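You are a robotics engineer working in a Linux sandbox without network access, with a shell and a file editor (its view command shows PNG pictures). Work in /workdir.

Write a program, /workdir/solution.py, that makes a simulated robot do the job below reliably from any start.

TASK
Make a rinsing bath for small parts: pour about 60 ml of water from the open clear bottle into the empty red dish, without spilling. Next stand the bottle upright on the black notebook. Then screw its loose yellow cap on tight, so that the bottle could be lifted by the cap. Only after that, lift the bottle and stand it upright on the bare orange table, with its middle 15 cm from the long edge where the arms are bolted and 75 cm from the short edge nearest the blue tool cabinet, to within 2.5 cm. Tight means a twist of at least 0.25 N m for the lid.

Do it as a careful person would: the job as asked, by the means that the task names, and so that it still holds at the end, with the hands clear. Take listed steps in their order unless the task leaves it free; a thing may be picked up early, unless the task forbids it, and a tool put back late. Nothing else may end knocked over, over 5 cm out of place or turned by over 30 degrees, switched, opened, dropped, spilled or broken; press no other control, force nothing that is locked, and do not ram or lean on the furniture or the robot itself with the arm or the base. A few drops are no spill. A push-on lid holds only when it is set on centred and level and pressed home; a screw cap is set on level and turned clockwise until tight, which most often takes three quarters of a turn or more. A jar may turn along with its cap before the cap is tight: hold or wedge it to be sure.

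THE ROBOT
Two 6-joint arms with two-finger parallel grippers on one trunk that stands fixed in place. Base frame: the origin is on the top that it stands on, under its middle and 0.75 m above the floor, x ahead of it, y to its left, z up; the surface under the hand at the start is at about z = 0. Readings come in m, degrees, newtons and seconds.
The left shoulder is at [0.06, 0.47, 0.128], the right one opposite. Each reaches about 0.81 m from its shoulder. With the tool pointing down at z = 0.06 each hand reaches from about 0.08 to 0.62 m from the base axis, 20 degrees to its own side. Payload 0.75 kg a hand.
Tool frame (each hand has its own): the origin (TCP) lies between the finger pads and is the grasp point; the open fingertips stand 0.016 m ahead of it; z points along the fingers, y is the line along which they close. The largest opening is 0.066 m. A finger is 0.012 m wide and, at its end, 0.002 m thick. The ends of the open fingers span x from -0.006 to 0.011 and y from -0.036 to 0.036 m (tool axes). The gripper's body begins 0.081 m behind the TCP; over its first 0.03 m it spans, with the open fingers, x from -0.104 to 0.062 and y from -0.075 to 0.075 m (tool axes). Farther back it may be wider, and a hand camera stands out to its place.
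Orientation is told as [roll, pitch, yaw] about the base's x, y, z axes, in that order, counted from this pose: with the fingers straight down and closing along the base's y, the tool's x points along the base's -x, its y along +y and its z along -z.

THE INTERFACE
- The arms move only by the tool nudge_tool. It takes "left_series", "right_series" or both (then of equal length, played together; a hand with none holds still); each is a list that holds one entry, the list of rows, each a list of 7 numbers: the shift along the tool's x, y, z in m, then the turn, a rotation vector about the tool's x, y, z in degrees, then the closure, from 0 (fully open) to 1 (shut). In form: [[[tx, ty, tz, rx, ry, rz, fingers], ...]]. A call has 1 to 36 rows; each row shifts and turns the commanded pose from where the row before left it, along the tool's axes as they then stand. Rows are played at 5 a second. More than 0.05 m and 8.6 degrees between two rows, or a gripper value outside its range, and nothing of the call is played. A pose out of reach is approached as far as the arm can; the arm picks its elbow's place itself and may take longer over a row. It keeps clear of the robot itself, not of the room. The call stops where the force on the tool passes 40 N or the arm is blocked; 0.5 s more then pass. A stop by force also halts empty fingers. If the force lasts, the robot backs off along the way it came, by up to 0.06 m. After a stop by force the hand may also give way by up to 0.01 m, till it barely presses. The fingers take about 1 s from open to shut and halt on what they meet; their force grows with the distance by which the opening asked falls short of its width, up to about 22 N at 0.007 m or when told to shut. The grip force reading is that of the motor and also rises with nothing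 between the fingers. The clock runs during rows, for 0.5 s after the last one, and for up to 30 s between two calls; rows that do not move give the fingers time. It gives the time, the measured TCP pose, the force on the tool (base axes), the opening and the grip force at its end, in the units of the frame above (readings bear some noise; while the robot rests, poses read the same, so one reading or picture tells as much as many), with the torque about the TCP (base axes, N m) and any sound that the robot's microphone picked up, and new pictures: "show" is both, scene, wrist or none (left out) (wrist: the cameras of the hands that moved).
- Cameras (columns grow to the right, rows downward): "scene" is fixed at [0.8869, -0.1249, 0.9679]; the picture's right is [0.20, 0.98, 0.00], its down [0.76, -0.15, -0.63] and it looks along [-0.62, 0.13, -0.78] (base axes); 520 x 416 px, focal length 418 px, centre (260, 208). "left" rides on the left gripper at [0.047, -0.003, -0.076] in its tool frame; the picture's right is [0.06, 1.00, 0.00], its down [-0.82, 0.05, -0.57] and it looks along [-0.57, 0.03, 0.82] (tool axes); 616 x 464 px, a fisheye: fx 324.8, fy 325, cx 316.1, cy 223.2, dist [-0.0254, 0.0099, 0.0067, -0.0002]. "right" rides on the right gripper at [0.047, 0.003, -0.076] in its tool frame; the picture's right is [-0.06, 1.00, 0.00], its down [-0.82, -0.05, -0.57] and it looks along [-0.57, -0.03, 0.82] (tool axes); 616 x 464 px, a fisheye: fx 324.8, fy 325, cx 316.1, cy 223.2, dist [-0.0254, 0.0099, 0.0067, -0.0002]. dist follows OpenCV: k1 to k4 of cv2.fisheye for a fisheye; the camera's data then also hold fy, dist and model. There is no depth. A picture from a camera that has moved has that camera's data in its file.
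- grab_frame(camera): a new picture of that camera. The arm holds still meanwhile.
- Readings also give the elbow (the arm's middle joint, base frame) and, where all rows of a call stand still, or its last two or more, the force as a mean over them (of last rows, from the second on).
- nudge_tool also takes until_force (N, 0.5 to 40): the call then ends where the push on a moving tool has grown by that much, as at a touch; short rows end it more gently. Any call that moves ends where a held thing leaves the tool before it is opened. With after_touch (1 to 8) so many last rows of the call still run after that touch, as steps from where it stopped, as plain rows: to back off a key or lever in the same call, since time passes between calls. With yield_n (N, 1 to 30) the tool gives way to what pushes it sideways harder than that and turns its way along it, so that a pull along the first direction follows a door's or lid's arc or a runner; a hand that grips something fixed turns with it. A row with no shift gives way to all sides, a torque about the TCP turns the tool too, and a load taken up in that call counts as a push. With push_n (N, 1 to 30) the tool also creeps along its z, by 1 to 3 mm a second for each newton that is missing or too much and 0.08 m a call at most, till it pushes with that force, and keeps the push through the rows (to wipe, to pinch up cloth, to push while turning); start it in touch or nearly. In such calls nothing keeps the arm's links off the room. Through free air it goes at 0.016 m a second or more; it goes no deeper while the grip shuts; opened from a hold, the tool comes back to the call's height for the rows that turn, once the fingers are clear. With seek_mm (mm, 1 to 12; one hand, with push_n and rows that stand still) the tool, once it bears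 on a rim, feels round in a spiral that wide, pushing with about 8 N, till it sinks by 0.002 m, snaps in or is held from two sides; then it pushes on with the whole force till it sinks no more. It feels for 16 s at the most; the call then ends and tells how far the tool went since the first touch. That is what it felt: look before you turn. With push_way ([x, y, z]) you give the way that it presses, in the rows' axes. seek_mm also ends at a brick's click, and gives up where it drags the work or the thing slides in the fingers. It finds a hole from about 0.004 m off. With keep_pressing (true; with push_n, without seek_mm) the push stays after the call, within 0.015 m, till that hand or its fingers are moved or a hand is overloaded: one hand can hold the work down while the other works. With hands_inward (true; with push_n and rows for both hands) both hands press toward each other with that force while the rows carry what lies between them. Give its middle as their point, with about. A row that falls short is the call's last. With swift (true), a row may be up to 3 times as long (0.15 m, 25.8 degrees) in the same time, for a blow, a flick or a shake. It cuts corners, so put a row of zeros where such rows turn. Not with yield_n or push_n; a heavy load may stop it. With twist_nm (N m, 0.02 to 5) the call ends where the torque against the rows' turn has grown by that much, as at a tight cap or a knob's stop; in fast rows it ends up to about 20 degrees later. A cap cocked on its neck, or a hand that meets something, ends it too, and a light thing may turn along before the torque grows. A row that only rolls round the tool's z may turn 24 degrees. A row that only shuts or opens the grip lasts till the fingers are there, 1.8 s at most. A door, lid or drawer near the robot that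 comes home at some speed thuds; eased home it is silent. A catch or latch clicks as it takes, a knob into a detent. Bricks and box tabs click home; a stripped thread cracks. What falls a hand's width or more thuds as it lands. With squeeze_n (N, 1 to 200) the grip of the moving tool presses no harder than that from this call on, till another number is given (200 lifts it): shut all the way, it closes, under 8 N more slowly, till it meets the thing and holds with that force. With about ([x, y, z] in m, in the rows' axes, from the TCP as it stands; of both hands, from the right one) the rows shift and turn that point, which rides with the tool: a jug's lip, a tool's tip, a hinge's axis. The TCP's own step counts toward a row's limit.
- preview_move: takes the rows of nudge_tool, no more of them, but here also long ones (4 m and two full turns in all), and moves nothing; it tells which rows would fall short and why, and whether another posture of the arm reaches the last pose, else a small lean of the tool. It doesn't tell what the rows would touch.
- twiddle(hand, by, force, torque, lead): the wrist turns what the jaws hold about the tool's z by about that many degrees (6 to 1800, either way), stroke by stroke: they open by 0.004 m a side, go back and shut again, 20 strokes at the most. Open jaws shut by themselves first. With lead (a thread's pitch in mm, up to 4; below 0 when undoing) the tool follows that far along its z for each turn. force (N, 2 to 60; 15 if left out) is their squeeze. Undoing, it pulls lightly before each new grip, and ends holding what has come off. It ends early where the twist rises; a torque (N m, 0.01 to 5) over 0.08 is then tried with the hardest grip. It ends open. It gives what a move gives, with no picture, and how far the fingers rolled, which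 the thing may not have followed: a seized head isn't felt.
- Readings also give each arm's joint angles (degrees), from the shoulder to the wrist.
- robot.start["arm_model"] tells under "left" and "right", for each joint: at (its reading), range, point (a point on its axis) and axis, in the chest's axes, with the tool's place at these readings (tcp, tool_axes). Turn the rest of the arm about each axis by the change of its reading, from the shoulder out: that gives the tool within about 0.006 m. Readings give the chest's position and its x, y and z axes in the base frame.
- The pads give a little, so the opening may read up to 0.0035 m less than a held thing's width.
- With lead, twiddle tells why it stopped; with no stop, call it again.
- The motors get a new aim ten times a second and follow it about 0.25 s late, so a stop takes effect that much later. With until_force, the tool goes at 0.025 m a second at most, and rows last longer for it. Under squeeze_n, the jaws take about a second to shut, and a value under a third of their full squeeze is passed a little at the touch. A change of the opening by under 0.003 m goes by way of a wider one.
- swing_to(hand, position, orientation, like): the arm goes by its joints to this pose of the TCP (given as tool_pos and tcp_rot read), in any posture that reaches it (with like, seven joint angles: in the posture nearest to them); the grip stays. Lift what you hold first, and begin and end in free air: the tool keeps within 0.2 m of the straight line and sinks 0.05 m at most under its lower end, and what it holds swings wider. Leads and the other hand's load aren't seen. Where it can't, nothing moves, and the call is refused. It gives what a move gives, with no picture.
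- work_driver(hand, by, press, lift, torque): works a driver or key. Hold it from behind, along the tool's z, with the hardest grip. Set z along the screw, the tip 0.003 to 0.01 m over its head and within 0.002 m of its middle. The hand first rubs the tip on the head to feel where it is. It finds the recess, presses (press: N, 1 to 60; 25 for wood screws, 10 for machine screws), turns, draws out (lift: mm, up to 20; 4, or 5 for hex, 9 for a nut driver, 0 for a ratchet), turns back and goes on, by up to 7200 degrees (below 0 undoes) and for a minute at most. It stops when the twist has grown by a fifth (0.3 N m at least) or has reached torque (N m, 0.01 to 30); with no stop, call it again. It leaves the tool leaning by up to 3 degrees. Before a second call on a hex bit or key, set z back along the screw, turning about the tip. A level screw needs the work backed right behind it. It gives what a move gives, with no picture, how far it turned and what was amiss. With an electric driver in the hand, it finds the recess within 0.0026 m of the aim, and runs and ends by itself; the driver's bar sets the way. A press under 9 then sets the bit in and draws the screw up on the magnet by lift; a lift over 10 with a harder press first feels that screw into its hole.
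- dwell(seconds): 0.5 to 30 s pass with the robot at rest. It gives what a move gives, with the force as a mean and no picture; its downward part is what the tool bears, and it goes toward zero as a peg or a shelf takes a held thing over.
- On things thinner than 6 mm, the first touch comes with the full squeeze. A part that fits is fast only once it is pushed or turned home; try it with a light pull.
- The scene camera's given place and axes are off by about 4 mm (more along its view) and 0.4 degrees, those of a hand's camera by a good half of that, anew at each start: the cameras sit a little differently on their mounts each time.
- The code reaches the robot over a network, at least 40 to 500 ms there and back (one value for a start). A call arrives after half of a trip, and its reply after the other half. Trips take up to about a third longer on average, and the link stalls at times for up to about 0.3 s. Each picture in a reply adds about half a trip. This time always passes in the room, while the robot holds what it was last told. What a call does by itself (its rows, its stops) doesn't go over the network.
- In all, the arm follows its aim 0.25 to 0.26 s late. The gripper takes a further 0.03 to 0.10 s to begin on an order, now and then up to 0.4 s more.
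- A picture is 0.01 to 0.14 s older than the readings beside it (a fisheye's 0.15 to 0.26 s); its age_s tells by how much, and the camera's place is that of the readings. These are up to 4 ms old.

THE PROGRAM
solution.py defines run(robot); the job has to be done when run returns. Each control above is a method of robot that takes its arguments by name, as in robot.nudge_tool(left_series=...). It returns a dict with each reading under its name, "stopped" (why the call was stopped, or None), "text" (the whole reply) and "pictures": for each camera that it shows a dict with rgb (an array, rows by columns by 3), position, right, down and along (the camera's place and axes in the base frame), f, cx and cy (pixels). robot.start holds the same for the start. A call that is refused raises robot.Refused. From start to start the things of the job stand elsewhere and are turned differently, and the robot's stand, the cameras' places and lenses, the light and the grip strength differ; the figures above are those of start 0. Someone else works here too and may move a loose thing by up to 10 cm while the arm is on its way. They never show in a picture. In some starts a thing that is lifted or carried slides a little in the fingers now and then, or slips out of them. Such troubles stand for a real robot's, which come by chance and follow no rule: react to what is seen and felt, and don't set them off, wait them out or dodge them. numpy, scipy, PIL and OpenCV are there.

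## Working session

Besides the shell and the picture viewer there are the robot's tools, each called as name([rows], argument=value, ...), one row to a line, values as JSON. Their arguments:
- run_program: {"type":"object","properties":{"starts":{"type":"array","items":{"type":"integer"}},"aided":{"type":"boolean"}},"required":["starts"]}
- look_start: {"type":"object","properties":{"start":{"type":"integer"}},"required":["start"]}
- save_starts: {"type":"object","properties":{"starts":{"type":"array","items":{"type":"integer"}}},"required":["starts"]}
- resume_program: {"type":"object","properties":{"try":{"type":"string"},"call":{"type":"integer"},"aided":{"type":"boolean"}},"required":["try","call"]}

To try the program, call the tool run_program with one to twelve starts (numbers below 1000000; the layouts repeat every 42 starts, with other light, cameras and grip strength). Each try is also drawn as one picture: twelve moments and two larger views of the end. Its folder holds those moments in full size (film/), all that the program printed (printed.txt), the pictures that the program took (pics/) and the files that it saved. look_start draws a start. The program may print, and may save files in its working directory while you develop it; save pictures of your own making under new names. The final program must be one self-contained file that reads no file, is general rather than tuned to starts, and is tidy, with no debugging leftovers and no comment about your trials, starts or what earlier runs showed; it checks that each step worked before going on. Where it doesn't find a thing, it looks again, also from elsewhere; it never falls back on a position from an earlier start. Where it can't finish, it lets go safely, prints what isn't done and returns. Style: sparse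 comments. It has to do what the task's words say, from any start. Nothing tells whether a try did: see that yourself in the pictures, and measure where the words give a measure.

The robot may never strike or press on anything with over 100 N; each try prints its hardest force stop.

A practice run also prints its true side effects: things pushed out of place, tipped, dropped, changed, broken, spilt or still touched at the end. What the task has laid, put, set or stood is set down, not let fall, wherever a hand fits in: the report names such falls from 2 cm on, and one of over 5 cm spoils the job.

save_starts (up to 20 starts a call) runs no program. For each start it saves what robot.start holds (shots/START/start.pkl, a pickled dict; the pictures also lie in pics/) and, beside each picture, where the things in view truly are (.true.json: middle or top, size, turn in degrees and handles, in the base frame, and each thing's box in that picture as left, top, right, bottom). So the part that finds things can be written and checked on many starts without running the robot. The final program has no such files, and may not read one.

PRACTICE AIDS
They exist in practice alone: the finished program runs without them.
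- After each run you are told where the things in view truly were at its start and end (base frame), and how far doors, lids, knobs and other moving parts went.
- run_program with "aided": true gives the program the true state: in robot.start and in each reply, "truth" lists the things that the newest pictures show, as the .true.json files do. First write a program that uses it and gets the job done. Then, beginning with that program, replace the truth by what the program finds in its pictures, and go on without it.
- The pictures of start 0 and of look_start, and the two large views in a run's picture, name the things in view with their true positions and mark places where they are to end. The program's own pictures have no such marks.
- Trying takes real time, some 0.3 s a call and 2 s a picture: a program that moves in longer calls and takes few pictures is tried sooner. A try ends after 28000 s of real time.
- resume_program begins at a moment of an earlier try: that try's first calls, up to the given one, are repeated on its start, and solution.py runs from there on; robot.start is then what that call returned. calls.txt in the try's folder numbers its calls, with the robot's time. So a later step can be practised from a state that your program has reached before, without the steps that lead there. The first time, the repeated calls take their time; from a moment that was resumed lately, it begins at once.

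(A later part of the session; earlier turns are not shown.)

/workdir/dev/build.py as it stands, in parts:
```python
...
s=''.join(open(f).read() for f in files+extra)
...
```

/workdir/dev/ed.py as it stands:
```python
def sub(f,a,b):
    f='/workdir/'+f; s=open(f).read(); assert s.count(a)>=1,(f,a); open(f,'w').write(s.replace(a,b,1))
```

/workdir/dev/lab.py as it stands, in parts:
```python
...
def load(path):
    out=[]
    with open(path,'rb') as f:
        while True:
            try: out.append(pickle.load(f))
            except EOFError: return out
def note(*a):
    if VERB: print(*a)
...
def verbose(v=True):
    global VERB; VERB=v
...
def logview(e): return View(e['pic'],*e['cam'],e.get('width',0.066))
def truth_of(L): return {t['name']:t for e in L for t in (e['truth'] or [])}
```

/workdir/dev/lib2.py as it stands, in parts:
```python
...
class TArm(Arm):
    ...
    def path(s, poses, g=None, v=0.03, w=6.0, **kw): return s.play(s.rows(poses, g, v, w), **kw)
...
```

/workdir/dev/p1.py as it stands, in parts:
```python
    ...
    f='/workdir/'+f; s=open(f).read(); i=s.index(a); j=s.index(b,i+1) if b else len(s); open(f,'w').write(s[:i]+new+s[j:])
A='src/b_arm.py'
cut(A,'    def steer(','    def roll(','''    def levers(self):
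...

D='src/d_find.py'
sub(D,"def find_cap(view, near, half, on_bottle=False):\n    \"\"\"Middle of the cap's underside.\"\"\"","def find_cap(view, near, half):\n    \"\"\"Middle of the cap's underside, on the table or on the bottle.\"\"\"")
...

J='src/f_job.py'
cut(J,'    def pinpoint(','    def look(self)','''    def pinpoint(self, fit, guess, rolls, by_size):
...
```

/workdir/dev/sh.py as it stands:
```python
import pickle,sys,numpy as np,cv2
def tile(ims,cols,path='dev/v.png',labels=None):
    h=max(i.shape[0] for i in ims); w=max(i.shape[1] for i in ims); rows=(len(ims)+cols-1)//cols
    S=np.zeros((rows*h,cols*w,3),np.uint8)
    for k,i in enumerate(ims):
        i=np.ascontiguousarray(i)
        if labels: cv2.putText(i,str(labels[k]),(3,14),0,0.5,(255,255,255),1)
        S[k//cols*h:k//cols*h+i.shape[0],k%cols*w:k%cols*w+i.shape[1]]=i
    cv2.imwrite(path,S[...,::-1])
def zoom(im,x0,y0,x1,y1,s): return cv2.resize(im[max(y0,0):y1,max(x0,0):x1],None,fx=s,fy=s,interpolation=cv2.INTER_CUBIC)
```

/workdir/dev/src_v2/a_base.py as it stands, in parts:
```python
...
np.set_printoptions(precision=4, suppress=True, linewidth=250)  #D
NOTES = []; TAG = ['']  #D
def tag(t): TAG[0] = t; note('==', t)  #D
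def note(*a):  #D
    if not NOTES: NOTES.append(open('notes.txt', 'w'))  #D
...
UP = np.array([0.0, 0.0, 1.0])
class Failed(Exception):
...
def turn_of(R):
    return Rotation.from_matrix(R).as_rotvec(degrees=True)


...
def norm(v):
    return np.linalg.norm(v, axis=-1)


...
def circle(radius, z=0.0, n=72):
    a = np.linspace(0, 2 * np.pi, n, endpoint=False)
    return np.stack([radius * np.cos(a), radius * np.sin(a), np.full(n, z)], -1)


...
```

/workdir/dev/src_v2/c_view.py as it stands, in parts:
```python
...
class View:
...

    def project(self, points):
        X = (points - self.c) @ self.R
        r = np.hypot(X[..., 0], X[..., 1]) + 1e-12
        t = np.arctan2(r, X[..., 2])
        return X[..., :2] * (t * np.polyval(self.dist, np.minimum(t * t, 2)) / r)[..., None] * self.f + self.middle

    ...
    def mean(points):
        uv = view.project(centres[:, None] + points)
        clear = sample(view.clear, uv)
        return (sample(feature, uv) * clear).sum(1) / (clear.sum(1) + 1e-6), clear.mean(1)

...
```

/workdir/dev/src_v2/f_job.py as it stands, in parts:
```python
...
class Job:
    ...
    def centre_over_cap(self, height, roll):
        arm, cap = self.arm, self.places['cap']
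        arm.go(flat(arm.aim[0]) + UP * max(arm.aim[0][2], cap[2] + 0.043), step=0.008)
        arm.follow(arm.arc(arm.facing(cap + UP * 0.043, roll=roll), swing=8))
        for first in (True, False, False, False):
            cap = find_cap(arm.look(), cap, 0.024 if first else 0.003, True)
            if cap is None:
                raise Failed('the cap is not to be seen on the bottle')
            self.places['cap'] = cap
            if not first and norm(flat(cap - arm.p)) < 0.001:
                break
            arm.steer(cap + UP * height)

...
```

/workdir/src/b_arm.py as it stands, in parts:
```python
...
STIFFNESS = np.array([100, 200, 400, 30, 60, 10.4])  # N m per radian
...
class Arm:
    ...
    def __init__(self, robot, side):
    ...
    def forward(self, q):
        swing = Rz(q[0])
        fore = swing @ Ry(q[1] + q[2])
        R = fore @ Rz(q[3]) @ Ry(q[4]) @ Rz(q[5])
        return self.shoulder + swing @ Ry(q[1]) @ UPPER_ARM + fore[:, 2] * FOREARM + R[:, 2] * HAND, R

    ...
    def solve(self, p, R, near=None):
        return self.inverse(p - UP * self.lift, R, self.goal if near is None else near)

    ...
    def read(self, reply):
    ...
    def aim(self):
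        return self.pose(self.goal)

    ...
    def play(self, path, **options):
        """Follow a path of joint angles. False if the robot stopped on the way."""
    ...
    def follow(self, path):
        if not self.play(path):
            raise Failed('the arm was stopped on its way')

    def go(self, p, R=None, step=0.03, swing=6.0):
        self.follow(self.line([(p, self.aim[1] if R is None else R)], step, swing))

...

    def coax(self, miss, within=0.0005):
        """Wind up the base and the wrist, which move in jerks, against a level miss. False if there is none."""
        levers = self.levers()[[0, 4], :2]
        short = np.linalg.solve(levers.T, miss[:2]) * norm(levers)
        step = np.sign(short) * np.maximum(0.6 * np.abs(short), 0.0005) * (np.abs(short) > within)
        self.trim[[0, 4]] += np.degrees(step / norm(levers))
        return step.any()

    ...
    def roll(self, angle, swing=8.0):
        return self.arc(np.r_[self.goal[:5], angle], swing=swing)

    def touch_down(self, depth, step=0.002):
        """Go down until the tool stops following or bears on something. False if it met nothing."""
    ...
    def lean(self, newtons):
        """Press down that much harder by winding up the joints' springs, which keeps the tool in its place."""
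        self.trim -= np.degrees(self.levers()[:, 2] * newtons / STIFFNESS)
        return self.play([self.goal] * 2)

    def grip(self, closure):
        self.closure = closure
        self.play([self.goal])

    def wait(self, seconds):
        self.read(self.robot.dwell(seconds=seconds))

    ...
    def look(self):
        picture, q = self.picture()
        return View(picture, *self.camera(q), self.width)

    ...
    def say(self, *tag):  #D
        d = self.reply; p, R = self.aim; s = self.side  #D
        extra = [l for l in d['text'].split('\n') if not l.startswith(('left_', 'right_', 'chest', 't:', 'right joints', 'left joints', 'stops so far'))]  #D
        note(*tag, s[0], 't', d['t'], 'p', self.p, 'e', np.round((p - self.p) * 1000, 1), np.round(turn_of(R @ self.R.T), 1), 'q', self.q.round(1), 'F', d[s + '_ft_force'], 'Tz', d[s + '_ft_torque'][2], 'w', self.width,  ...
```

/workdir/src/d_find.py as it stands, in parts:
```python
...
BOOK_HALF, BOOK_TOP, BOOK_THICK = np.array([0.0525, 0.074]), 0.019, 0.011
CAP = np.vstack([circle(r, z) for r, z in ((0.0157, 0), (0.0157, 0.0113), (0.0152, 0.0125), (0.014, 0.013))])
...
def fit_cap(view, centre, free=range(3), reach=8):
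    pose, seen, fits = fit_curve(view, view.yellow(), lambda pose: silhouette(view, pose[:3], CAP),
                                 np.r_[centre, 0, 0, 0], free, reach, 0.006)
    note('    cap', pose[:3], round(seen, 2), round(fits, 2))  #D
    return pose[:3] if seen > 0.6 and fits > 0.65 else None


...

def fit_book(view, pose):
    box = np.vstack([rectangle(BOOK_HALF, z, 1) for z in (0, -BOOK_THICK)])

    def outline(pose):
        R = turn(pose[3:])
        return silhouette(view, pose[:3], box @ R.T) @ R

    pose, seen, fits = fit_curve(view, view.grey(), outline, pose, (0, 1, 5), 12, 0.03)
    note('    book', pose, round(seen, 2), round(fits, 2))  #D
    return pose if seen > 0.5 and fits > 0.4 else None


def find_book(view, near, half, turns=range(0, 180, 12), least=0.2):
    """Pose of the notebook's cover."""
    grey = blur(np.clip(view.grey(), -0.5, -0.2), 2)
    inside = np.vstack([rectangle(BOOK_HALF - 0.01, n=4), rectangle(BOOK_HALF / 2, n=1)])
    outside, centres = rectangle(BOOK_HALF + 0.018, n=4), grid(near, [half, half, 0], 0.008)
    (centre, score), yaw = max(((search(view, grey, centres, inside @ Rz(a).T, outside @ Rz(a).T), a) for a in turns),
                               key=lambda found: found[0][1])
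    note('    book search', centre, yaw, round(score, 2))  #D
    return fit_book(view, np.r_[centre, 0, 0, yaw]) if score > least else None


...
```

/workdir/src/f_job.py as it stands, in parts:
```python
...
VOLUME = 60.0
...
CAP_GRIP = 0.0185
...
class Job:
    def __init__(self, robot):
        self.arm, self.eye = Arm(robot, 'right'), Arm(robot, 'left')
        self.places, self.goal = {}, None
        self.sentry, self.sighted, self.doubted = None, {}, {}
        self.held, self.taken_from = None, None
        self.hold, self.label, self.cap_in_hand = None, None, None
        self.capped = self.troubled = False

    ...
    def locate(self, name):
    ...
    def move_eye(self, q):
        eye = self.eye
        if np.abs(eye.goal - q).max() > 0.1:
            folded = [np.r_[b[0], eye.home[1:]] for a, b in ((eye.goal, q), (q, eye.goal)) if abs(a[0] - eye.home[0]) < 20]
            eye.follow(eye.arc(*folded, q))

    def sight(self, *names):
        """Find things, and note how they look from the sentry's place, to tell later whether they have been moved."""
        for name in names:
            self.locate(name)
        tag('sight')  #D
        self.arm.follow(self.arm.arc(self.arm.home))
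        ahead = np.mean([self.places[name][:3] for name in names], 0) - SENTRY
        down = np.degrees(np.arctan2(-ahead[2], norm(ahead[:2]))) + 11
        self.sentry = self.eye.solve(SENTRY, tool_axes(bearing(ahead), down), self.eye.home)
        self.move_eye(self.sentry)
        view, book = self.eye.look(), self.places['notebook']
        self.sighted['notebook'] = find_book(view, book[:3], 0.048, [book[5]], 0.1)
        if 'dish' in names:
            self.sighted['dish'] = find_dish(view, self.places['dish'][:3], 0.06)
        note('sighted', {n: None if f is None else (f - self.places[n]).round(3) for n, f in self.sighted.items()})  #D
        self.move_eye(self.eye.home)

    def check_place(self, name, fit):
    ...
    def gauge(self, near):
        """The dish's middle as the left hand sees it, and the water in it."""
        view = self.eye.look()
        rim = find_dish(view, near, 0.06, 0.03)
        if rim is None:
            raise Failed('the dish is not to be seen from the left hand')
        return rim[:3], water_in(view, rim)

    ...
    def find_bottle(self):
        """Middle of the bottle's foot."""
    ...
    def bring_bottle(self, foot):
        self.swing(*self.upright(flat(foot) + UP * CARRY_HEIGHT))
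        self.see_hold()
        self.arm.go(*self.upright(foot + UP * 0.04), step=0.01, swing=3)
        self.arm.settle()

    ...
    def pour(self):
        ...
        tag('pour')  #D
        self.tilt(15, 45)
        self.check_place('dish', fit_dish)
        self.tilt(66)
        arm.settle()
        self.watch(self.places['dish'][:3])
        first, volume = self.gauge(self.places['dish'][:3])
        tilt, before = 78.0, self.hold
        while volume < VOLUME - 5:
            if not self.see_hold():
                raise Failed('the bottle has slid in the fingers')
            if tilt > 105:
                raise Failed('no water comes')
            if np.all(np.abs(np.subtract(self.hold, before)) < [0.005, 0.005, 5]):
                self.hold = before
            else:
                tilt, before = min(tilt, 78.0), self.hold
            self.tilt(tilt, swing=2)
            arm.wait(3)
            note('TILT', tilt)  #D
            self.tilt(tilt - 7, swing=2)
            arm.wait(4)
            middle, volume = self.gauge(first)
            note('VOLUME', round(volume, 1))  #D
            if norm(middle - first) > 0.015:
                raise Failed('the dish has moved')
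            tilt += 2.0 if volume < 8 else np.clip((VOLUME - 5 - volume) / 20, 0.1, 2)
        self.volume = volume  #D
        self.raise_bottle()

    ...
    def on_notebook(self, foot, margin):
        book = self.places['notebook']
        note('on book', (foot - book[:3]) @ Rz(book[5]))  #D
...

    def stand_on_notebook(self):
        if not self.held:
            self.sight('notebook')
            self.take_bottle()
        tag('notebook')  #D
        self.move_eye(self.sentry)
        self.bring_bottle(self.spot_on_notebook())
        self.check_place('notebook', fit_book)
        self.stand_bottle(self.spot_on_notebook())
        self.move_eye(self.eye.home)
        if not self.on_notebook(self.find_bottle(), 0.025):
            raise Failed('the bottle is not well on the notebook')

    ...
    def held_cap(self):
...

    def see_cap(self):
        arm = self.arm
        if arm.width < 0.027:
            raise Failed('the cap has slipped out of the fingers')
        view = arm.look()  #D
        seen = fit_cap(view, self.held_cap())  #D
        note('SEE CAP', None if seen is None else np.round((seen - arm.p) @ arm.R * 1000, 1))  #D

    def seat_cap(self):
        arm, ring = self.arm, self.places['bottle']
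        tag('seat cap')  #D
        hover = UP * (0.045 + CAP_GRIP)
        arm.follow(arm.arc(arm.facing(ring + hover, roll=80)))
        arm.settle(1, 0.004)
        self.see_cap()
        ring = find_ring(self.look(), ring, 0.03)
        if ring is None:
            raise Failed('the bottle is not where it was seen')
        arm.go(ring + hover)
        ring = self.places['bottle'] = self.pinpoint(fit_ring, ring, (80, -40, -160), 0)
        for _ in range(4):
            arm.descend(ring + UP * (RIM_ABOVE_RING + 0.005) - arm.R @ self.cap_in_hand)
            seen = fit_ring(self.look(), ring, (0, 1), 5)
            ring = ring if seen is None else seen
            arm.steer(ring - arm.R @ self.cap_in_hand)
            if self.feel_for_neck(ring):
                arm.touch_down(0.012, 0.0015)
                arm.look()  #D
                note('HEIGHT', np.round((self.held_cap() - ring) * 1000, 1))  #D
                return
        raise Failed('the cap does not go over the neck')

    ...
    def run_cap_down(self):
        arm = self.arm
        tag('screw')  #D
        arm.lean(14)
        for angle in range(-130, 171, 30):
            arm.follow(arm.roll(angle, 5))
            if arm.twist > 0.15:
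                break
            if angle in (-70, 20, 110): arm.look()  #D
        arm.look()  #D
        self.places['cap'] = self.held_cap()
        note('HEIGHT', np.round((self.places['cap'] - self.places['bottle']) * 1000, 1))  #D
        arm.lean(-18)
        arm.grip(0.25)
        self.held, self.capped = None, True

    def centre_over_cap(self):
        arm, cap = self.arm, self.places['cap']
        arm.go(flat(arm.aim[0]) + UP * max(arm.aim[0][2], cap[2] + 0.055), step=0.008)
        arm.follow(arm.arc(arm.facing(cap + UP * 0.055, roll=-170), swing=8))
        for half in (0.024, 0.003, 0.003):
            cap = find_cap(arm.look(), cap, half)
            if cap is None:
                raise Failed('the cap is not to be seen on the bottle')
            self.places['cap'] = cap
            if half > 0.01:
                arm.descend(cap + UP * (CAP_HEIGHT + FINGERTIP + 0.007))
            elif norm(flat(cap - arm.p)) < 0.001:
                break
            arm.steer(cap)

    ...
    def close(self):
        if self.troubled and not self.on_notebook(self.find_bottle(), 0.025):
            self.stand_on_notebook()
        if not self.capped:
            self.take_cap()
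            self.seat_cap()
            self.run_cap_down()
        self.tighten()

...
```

View /workdir/dev/v.png

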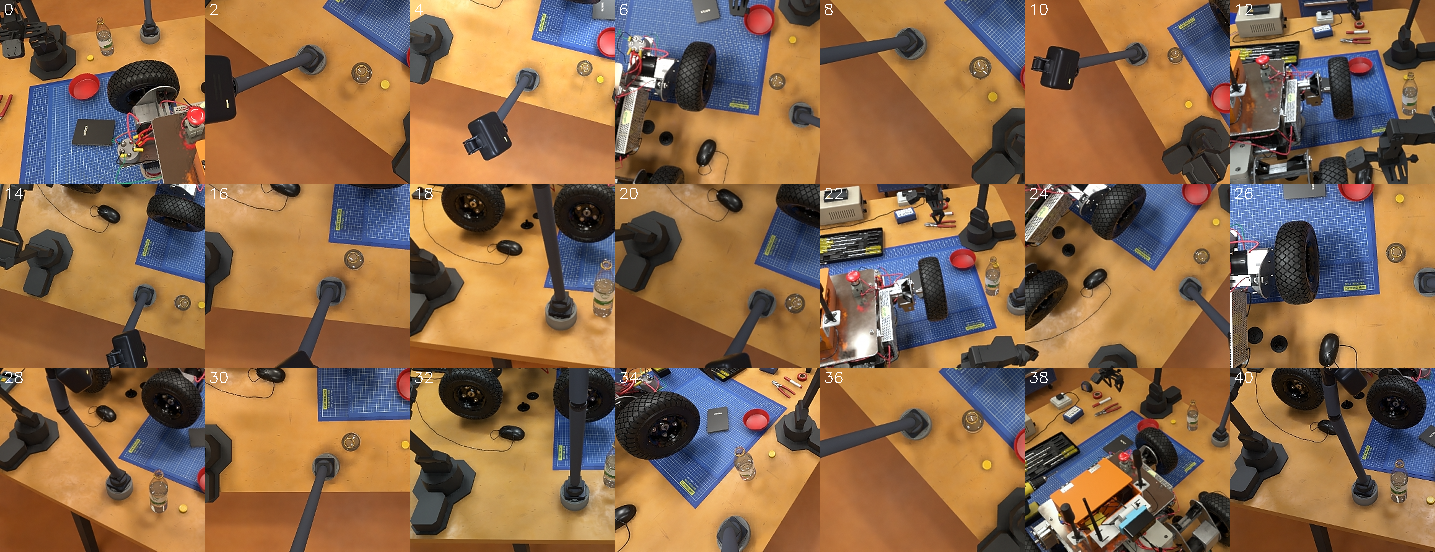

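```bash
cd /workdir; grep -n -B6 -E "sighted" runs/027_start13/notes.txt | cut -c1-170 | head -8; cat > dev/a1.py <<'E'
import sys; sys.path.insert(0,'dev')
from lab import *
import glob
for d in sorted(glob.glob('runs/02[5-7]_start*')):
    L=load(d+'/log.pkl'); T=truth_of(L[:8])
    nb=[t for n,t in T.items() if 'notebook' in n][0]
    first=None
    for i,e in enumerate(L):
        if e['side']!='left': continue
        if e['tag']=='sight':
            first=logview(e); c=np.array(nb['centre']); c[2]=BOOK_TOP
            print(d,i,'true',c,nb.get('yaw'),'cam',first.c.round(3))
            for half in (0.048,0.08):
                verbose(); find_book(first,c,half,range(0,180,12),0.1); verbose(False)
E
python dev/a1.py | cut -c1-120 | head -60
```

```text
139-  . 24 l t 46.0 p [ 0.1963 -0.0657  0.2901] e [ 3.7 -4.3  9.9] [-1.8  0.1  0.2] q [-78.8  13.4  69.8  10.1  57.4 -14.2] F [-2.5, 12.8, -5.9] Tz 0.0 w 0.0659 0.0 
140-  pic 10 left ('bottle', [0.01, -0.17, 0.107], 26.0, 0) ('lid', [0.08, -0.3, 0.007], -90.0, 0)
141-    book search [ 0.4371 -0.3391  0.019 ] 49.43788347638866 0.2
142-    book [ 0.4493 -0.3509  0.019   0.      0.     47.4986] 0.96 0.26
143-    dish search [ 0.2734 -0.4101  0.0427] 0.25
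144-    dish [ 0.2781 -0.4261  0.0398 -0.5879  3.5284  0.    ] 1.0 1.0
145:sighted {'notebook': None, 'dish': array([ 0.029,  0.002, -0.003,  0.813,  2.99 ,  0.   ])}
runs/025_start0 10 true [ 0.454 -0.299  0.019] 166.0 cam [0.154 0.001 0.328]
    book search [ 0.446 -0.323  0.019] 168 0.23
    book [  0.4596  -0.3275   0.019    0.       0.     166.8147] 0.89 0.62
    book search [ 0.446 -0.323  0.019] 168 0.23
    book [  0.4596  -0.3275   0.019    0.       0.     166.8147] 0.89 0.62
runs/025_start0 32 true [ 0.454 -0.299  0.019] 166.0 cam [ 0.133 -0.014  0.321]
    book search [ 0.446 -0.323  0.019] 168 0.22
    book [  0.4581  -0.3274   0.019    0.       0.     166.7123] 1.0 0.56
    book search [ 0.446 -0.323  0.019] 168 0.22
    book [  0.4581  -0.3274   0.019    0.       0.     166.7123] 1.0 0.56
runs/025_start0 45 true [ 0.454 -0.299  0.019] 166.0 cam [ 0.134 -0.016  0.32 ]
    book search [ 0.446 -0.323  0.019] 168 0.21
    book [  0.458   -0.3276   0.019    0.       0.     166.6714] 1.0 0.6
    book search [ 0.446 -0.323  0.019] 168 0.21
    book [  0.458   -0.3276   0.019    0.       0.     166.6714] 1.0 0.6
runs/025_start13 10 true [ 0.45  -0.377  0.019] -131.0 cam [0.159 0.011 0.316]
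    book search [ 0.434 -0.337  0.019] 60 0.19
    book [ 0.446  -0.3465  0.019   0.      0.     47.4696] 0.94 0.31
    book search [ 0.434 -0.337  0.019] 60 0.19
    book [ 0.446  -0.3465  0.019   0.      0.     47.4696] 0.94 0.31
runs/025_start13 22 true [ 0.45  -0.377  0.019] -131.0 cam [0.16  0.01  0.316]
    book search [ 0.426 -0.345  0.019] 48 0.19
    book [ 0.445  -0.3512  0.019   0.      0.     54.9653] 0.97 0.47
    book search [ 0.426 -0.345  0.019] 48 0.19
    book [ 0.445  -0.3512  0.019   0.      0.     54.9653] 0.97 0.47
runs/025_start13 35 true [ 0.45  -0.377  0.019] -131.0 cam [0.16  0.009 0.316]
    book search [ 0.426 -0.345  0.019] 48 0.19
    book [ 0.4445 -0.3512  0.019   0.      0.     54.7993] 0.96 0.46
    book search [ 0.426 -0.345  0.019] 48 0.19
    book [ 0.4445 -0.3512  0.019   0.      0.     54.7993] 0.96 0.46
runs/025_start5 10 true [ 0.461 -0.253  0.019] -130.0 cam [0.149 0.    0.323]
    book search [ 0.445 -0.245  0.019] 48 0.17
    book [ 0.4491 -0.2473  0.019   0.      0.     50.2085] 1.0 0.43
    book search [ 0.445 -0.245  0.019] 48 0.17
    book [ 0.4491 -0.2473  0.019   0.      0.     50.2085] 1.0 0.43
runs/025_start7 10 true [ 0.46  -0.406  0.019] -50.0 cam [0.157 0.008 0.316]
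    book search [ 0.484 -0.438  0.019] 132 0.21
    book [  0.4908  -0.4415   0.019    0.       0.     124.7006] 0.94 0.91
    book search [ 0.484 -0.438  0.019] 132 0.21
    book [  0.4908  -0.4415   0.019    0.       0.     124.7006] 0.94 0.91
runs/025_start7 31 true [ 0.46  -0.406  0.019] -50.0 cam [ 0.141 -0.001  0.313]
    book search [ 0.492 -0.454  0.019] 132 0.25
    book [  0.4976  -0.4589   0.019    0.       0.     124.4893] 1.0 0.82
    book search [ 0.492 -0.454  0.019] 132 0.25
    book [  0.4976  -0.4589   0.019    0.       0.     124.4893] 1.0 0.82Traceback (most recent call last):
  File "/workdir/dev/a1.py", line 5, in <module>
    L=load(d+'/log.pkl'); T=truth_of(L[:8])
  File "/workdir/dev/lab.py", line 18, in load
    with open(path,'rb') as f:
         ~~~~^^^^^^^^^^^
FileNotFoundError: [Errno 2] No such file or directory: 'runs/026_start7/log.pkl'
```

```bash
cd /workdir; cat > dev/p2.py <<'E'
import sys; sys.path.insert(0,'dev')
from ed import sub
sub('src/d_find.py','def fit_book(view, pose):','def fit_book(view, pose, free=(0, 1, 5)):')
sub('src/d_find.py','outline, pose, (0, 1, 5), 12, 0.03)','outline, pose, free, 12, 0.03)')
sub('src/d_find.py','turns=range(0, 180, 12), least=0.2):','turns=range(0, 180, 12), least=0.2, free=(0, 1, 5)):')
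sub('src/d_find.py','np.r_[centre, 0, 0, yaw]) if score','np.r_[centre, 0, 0, yaw], free) if score')
sub('src/c_view.py','''    def project(self, points):''','''    def align(self, earlier, point):
        """Take over the place of an earlier view from about here, so that all round a point lies as it did then."""
        images = [np.uint8(view.img.mean(2)) for view in (earlier, self)]
        around = cv2.circle(np.zeros_like(images[0]), [int(x) for x in earlier.project(point)], 110, 1, -1)
        marks = cv2.goodFeaturesToTrack(images[0], 200, 0.005, 6, mask=around * np.uint8(earlier.clear))
        shift = np.median(cv2.calcOpticalFlowPyrLK(*images, marks, None)[0] - marks, (0, 1))
        note('    shift', shift, len(marks))  #D
        self.c, self.R, self.middle = earlier.c, earlier.R, earlier.middle + shift
        return self

    def project(self, points):''')
E
python dev/p2.py; cat > dev/a1.py <<'E'
import sys; sys.path.insert(0,'dev')
from lab import *
import glob,os
for d in sorted(glob.glob('runs/02[3-7]_start*')):
    if not os.path.exists(d+'/log.pkl'): continue
    L=load(d+'/log.pkl'); T=truth_of(L[:8])
    nb=[t for n,t in T.items() if 'notebook' in n]
    if not nb: continue
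    nb=nb[0]; first=None
    for i,e in enumerate(L):
        if e['side']!='left': continue
        if e['tag']=='sight':
            first=logview(e); c=np.array(nb['centre']); c[2]=BOOK_TOP
            print(d[5:],i,'true',c,nb.get('yaw')%180,end='')
            import lab; out=[]; lab.note=lambda *a: out.append(a)
            b=find_book(first,c,0.048,[nb['yaw']%180],0.1,(0,1,2,5)); print('',out[-1][1][[0,1,2,5]].round(3),out[-1][2:])
        elif e['tag']=='notebook' and first is not None and b is not None:
            v=logview(e).align(first,b[:3]); sh=out[-1]; n=fit_book(v,b); print('      later',i,sh[1:],(out[-1][1]-b)[[0,1,5]].round(4),out[-1][2:])
E
python dev/a1.py | cut -c1-140 | head -60
```

```text
025_start0 10 true [ 0.454 -0.299  0.019] 166.0 [  0.466  -0.337   0.011 166.877] (np.float64(0.89), np.float64(0.69))
      later 26 (array([5.6889, 6.0526], dtype=float32), 200) [-0.0034 -0.0086  0.0589] (np.float64(0.83), np.float64(0.58))
025_start0 32 true [ 0.454 -0.299  0.019] 166.0 [  0.468  -0.343   0.007 167.203] (np.float64(1.0), np.float64(0.64))
      later 39 (array([-0.4858, -2.414 ], dtype=float32), 200) [-0.0007 -0.0016 -0.4099] (np.float64(1.0), np.float64(0.53))
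025_start0 45 true [ 0.454 -0.299  0.019] 166.0 [  0.468  -0.342   0.007 167.094] (np.float64(1.0), np.float64(0.69))
      later 52 (array([-0.8471, -0.2278], dtype=float32), 200) [-0.0006  0.0047 -0.2428] (np.float64(1.0), np.float64(0.54))
025_start13 10 true [ 0.45  -0.377  0.019] 49.0 [ 0.48  -0.391 -0.024 54.956] (np.float64(1.0), np.float64(0.9))
025_start13 22 true [ 0.45  -0.377  0.019] 49.0 [ 0.48  -0.391 -0.025 54.946] (np.float64(1.0), np.float64(0.93))
025_start13 35 true [ 0.45  -0.377  0.019] 49.0 [ 0.479 -0.391 -0.025 54.703] (np.float64(1.0), np.float64(0.9))
025_start5 10 true [ 0.461 -0.253  0.019] 50.0 [ 0.466 -0.267 -0.007 50.263] (np.float64(1.0), np.float64(0.57))
025_start7 10 true [ 0.46  -0.406  0.019] 130.0 [  0.495  -0.447   0.015 124.288] (np.float64(0.94), np.float64(0.88))
      later 22 (array([ 2.142 , -1.5281], dtype=float32), 200) [-0.0005 -0.0101 -0.1778] (np.float64(0.94), np.float64(0.85))
      later 25 (array([ 1.9852, -2.5525], dtype=float32), 200) [ 0.0002 -0.0103 -0.1494] (np.float64(0.96), np.float64(0.68))
025_start7 31 true [ 0.46  -0.406  0.019] 130.0 [  0.484  -0.44    0.032 125.609] (np.float64(1.0), np.float64(0.9))
      later 38 (array([ 4.8524, -9.9641], dtype=float32), 200) [ 0.0024 -0.0072 -2.8645] (np.float64(1.0), np.float64(0.82))
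      later 41 (array([ 6.906 , -9.6327], dtype=float32), 200) [-0.0009 -0.0081 -2.492 ] (np.float64(1.0), np.float64(0.67))
027_start0 10 true [ 0.454 -0.299  0.019] 166.0 [  0.468  -0.342   0.007 167.033] (np.float64(0.86), np.float64(0.71))
      later 31 (array([6.4562, 5.9668], dtype=float32), 200) [-0.0034 -0.0081 -0.0018] (np.float64(0.82), np.float64(0.61))
027_start0 62 true [ 0.454 -0.299  0.019] 166.0 [  0.454  -0.32    0.025 166.708] (np.float64(1.0), np.float64(0.58))
      later 70 (array([-0.0254, -2.3044], dtype=float32), 200) [0.0017 0.0025 0.4461] (np.float64(1.0), np.float64(0.56))
027_start13 10 true [ 0.45  -0.377  0.019] 49.0 [ 0.48  -0.391 -0.021 54.902] (np.float64(1.0), np.float64(0.92))
027_start5 10 true [ 0.461 -0.253  0.019] 50.0 [ 0.467 -0.269 -0.008 50.103] (np.float64(1.0), np.float64(0.56))
      later 31 (array([0.7214, 8.9502], dtype=float32), 200) [0.0007 0.0005 0.0764] (np.float64(0.97), np.float64(0.53))
027_start7 10 true [ 0.46  -0.406  0.019] 130.0 [  0.496  -0.444   0.016 124.979] (np.float64(0.94), np.float64(0.9))
      later 45 (array([ 1.7469, -1.1617], dtype=float32), 200) [ 0.002  -0.0104 -0.585 ] (np.float64(0.94), np.float64(0.74))
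027_start7 51 true [ 0.46  -0.406  0.019] 130.0 [  0.489  -0.439   0.031 125.376] (np.float64(1.0), np.float64(0.89))
```

```bash
cd /workdir; sed -i 's/earlier.project(point)\], 110, 1, -1)/earlier.project(point)], 70, 1, -1)/' src/c_view.py; python dev/a1.py | grep later | sed 's/np.float64//g; s/dtype=float32//' | cut -c1-140; cat > dev/a2.py <<'E'
import sys; sys.path.insert(0,'dev')
from lab import *
import glob,os,lab
ims=[]
for d in sorted(glob.glob('runs/02[3-7]_start*')):
    if not os.path.exists(d+'/log.pkl'): continue
    L=load(d+'/log.pkl'); T=truth_of(L[:8])
    nb=[t for n,t in T.items() if 'notebook' in n]
    if not nb: continue
    nb=nb[0]
    for i,e in enumerate(L):
        b=[t for t in e['truth'] or [] if t['name']=='water bottle']
        if e['side']=='right' and e['tag'].startswith('locate') and b and b[0]['centre'][0]>0.3 and not (e['tag']=='locate cap' and e['p'][0]<0.3):
            v=logview(e); c=np.array(nb['centre']); c[2]=BOOK_TOP
            out=[]; lab.note=lambda *a: out.append(a)
            f=find_book(v,c,0.2); print(d[5:],i,e['tag'],out[0][-1],None if f is None else (f[:2]-c[:2]).round(3),[float(x) for x in out[-1][2:]] if len(out)>1 else ''); ims.append(zoom(e['pic']['rgb'],0,0,616,300,0.5))
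tile(ims[::2][:8],4)
E
python dev/a2.py
```

```text
      later 26 (array([4.0477, 6.0513], ), 143) [-0.0012 -0.0068  0.2041] ((0.83), (0.58))
      later 39 (array([-1.044, -2.587], ), 152) [ 0.0003 -0.0013 -0.3568] ((1.0), (0.53))
      later 52 (array([-0.0537, -5.293 ], ), 131) [ 0.008  -0.0091 -0.0397] ((1.0), (0.54))
      later 22 (array([1.6983, 0.5747], ), 144) [-0.0019 -0.0014 -0.9886] ((0.93), (0.82))
      later 25 (array([ 1.2859, -0.1173], ), 144) [-0.0014 -0.0007 -0.6095] ((0.94), (0.68))
      later 38 (array([ 4.6824, -8.3823], ), 172) [-0.0009 -0.0021 -2.8589] ((1.0), (0.81))
      later 41 (array([ 4.6942, -8.4833], ), 172) [-0.0002 -0.0018 -2.3606] ((1.0), (0.68))
      later 31 (array([4.4796, 5.8242], ), 138) [-0.0006 -0.0063  0.1842] ((0.83), (0.6))
      later 70 (array([ 1.2992, -9.5708], ), 147) [ 0.0133 -0.0161  1.1491] ((1.0), (0.5))
      later 31 (array([2.7351, 9.5747], ), 138) [-0.0025 -0.0006 -0.1762] ((0.97), (0.54))
      later 45 (array([1.9159, 1.2436], ), 149) [-0.0006 -0.0016 -1.3991] ((0.93), (0.82))
024_start1 25 locate bottle 0.27 [ 0.006 -0.006] [1.0, 0.67]
024_start7 28 locate bottle 0.2 None [1.0, 0.39]
025_start13 52 locate bottle 0.26 [0.049 0.016] [0.75, 0.46]
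025_start5 33 locate bottle 0.22 None [0.72, 0.37]
025_start7 43 locate bottle 0.21 None [0.72, 0.37]
025_start7 76 locate cap 0.05 None 
027_start0 33 locate bottle 0.22 None [0.93, 0.36]
027_start0 60 locate cap 0.22 [0.098 0.022] [0.64, 0.43]
027_start0 61 locate notebook 0.25 [-0.008  0.001] [1.0, 0.68]
027_start0 63 locate cap 0.21 [0.1   0.022] [0.64, 0.5]
027_start0 72 locate cap 0.23 [0.051 0.015] [0.75, 0.44]
027_start0 81 locate cap 0.23 [0.05  0.015] [0.68, 0.41]
027_start13 32 locate bottle 0.25 [0.038 0.006] [0.71, 0.45]
027_start13 58 locate cap 0.23 [0.03  0.001] [0.67, 0.46]
027_start13 67 locate cap 0.22 None [0.64, 0.37]
027_start5 33 locate bottle 0.23 [0.109 0.028] [0.76, 0.45]
027_start5 60 locate cap 0.22 [0.101 0.024] [0.67, 0.44]
027_start5 61 locate cap 0.19 None 
027_start5 63 locate cap 0.07 None 
027_start5 65 locate cap 0.2 None 
027_start5 74 locate cap 0.21 None [1.0, 0.35]
027_start5 77 locate cap 0.2 None 
027_start5 82 locate cap 0.13 None 
027_start7 60 locate bottle 0.21 [0.106 0.004] [0.75, 0.48]
027_start7 61 locate bottle 0.2 [0.105 0.006] [0.67, 0.5]
027_start7 88 locate cap 0.2 None 
027_start7 92 locate cap 0.21 [0.102 0.003] [0.72, 0.54]
```

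View /workdir/dev/v.png

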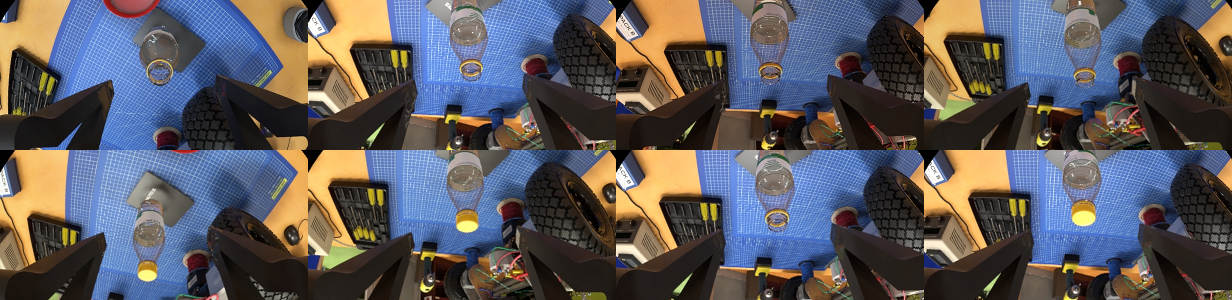

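```bash
cd /workdir; cat dev/p1.py | head -12; cat > dev/ed.py <<'E'
def sub(f,a,b):
    f='/workdir/'+f; s=open(f).read(); assert s.count(a)>=1,(f,a); open(f,'w').write(s.replace(a,b,1))
def cut(f,a,b,new):
    """replace from the start of a up to (not including) b"""
    f='/workdir/'+f; s=open(f).read(); i=s.index(a); j=s.index(b,i+len(a)); open(f,'w').write(s[:i]+new+s[j:])
E
cat > dev/p3.py <<'E'
import sys; sys.path.insert(0,'dev')
from ed import *
J='src/f_job.py'; A='src/b_arm.py'
cut('src/c_view.py','    def align(self','    def project(self','')
sub(J,"[book[5]], 0.1)","[book[5]], 0.1, (0, 1, 2, 5))")
sub(J,'''        self.move_eye(self.sentry)
        now = fit(''','''        # Only coming by the same way does the hand end in the same place.
        self.move_eye(self.eye.home)
        self.move_eye(self.sentry)
        now = fit(''')
sub(J,'''        self.move_eye(self.sentry)
        self.bring_bottle(self.spot''','''        self.move_eye(self.eye.home)
        self.bring_bottle(self.spot''')
sub(J,'''        if not self.on_notebook(self.find_bottle(), 0.025):
            raise Failed('the bottle is not well''','''        if not self.stands_on_notebook(0.025):
            raise Failed('the bottle is not well''')
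sub(J,'''    def stand_on_notebook(self):''','''    def stands_on_notebook(self, margin):
        self.locate('notebook')
        return self.on_notebook(self.find_bottle(), margin)

    def stand_on_notebook(self):''')
sub(J,"if self.troubled and not self.on_notebook(self.find_bottle(), 0.025):","if self.troubled and not self.stands_on_notebook(0.012):")
# pouring law
sub(J,"        while volume < VOLUME - 5:","        while volume < VOLUME - 4:")
sub(J,'''            middle, volume = self.gauge(first)
''','''            earlier, (middle, volume) = volume, self.gauge(first)
''')
sub(J,'''            tilt += 2.0 if volume < 8 else np.clip((VOLUME - 5 - volume) / 20, 0.1, 2)
''','''            # The same dip again would give half as much as the last, and each degree more some 14 ml.
            tilt += np.clip((0.85 * (VOLUME - volume) - 0.5 * (volume - earlier)) / 14, -1.5, 1.5)
''')
cut(J,'''        view = arm.look()  #D
        seen = fit_cap(view, self.held_cap())''','    def seat_cap','''        seen = fit_cap(arm.look(), self.held_cap())
        note('SEE CAP', None if seen is None else np.round((seen - arm.p) @ arm.R * 1000, 1))  #D
        if seen is None or norm((seen - arm.p) @ arm.R - UP * CAP_GRIP) > 0.004:
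            raise Failed('the cap has slid in the fingers')
        self.cap_in_hand = (seen - arm.p) @ arm.R

''')
sub(J,"    def __init__(self, robot):\n        self.arm,","    def __init__(self, robot):\n        JOB.append(self)  #D\n        self.arm,")
sub('src/a_base.py',"NOTES = []; TAG = ['']  #D\ndef tag(t): TAG[0] = t; note('==', t)  #D\n","""NOTES = []; TAG = ['']; JOB = []  #D
def tag(t):  #D
    TAG[0] = t; note('==', t); j = JOB[0]  #D
    state = {k: v for k, v in vars(j).items() if k not in ('arm', 'eye', 'label')}  #D
    arms = [{k: v for k, v in vars(a).items() if k not in ('robot', 'reply')} for a in (j.arm, j.eye)]  #D
    with open('state.pkl', 'ab') as f: pickle.dump((t, max(j.arm.reply['t'], j.eye.reply['t']), state, arms, j.label and vars(j.label)), f)  #D
""")
sub(A,"    def coax(self",'''    def spring(self):  #D
        q = self.q; p, R = self.forward(q); J = []  #D
        for e in np.eye(6):  #D
            p1, R1 = self.forward(q + np.degrees(1e-4) * e); J.append(np.r_[p1 - p, np.radians(turn_of(R1 @ R.T))] / 1e-4)  #D
        return -np.linalg.solve(np.array(J), STIFFNESS * np.radians(self.sent - q))  #D

    def coax(self''')
sub(A,"'Tz', d[s + '_ft_torque'][2], 'w'","'Tz', d[s + '_ft_torque'][2], 'S', self.spring()[:3].round(1), 'lag', (self.sent - self.q).round(2), 'w'")
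E
python dev/p3.py
cat > dev/exp17.py <<'E'


def tighten(self):
    tag('tighten')
    arm = self.arm
    for start in (-170, -125, -80):
        arm.trim[:] = 0
        self.centre_over_cap(start)
        arm.grip(0.65)
        for angle in (3, 6, 9):
            arm.follow(arm.roll(start + angle, 3))
        note('DOWN')
        arm.touch_down(0.018)
        arm.look()
        trim = arm.trim.copy()
        free = True
        for push in (20, 25, 29, 32, 35):
            note('PUSH', push)
            free = arm.lean(push - arm.spring()[2]) and arm.play(arm.roll(arm.goal[5] + 7, 3))
            if not free: break
            arm.wait(0.5); arm.say('  .', 'w')
            arm.look()
        note('UP')
        if free: arm.trim = trim
        arm.go(arm.aim[0] + UP * 0.015, step=0.004)
        arm.grip(0.25)
        arm.look()
    self.twist = 0
Job.tighten = tighten
E
python - <<'E'
import sys; sys.path.insert(0,'dev')
from ed import *
J='src/f_job.py'
sub(J,"def centre_over_cap(self):","def centre_over_cap(self, roll=-170):")
sub(J,"roll=-170), swing=8","roll=roll), swing=8")
sub(J,"        arm.lean(-18)\n        arm.grip(0.25)","        arm.lean(-18)\n        arm.grip(0.25)\n        arm.trim[:] = 0")
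E
python dev/build.py dev/exp17.py
```

```text
import re
from ed import sub
def cut(f,a,b,new):
    f='/workdir/'+f; s=open(f).read(); i=s.index(a); j=s.index(b,i+1) if b else len(s); open(f,'w').write(s[:i]+new+s[j:])
A='src/b_arm.py'
cut(A,'    def steer(','    def roll(','''    def levers(self):
        """How far the tool goes for a radian of each joint."""
        p = self.forward(self.q)[0]
        return np.array([self.forward(self.q + np.degrees(1e-4) * e)[0] - p for e in np.eye(6)]) / 1e-4

    def coax(self, miss, within=0.0005):
        """Wind up the base and the wrist, which move in jerks, against a level miss. False if there is none."""
1303 lines
```

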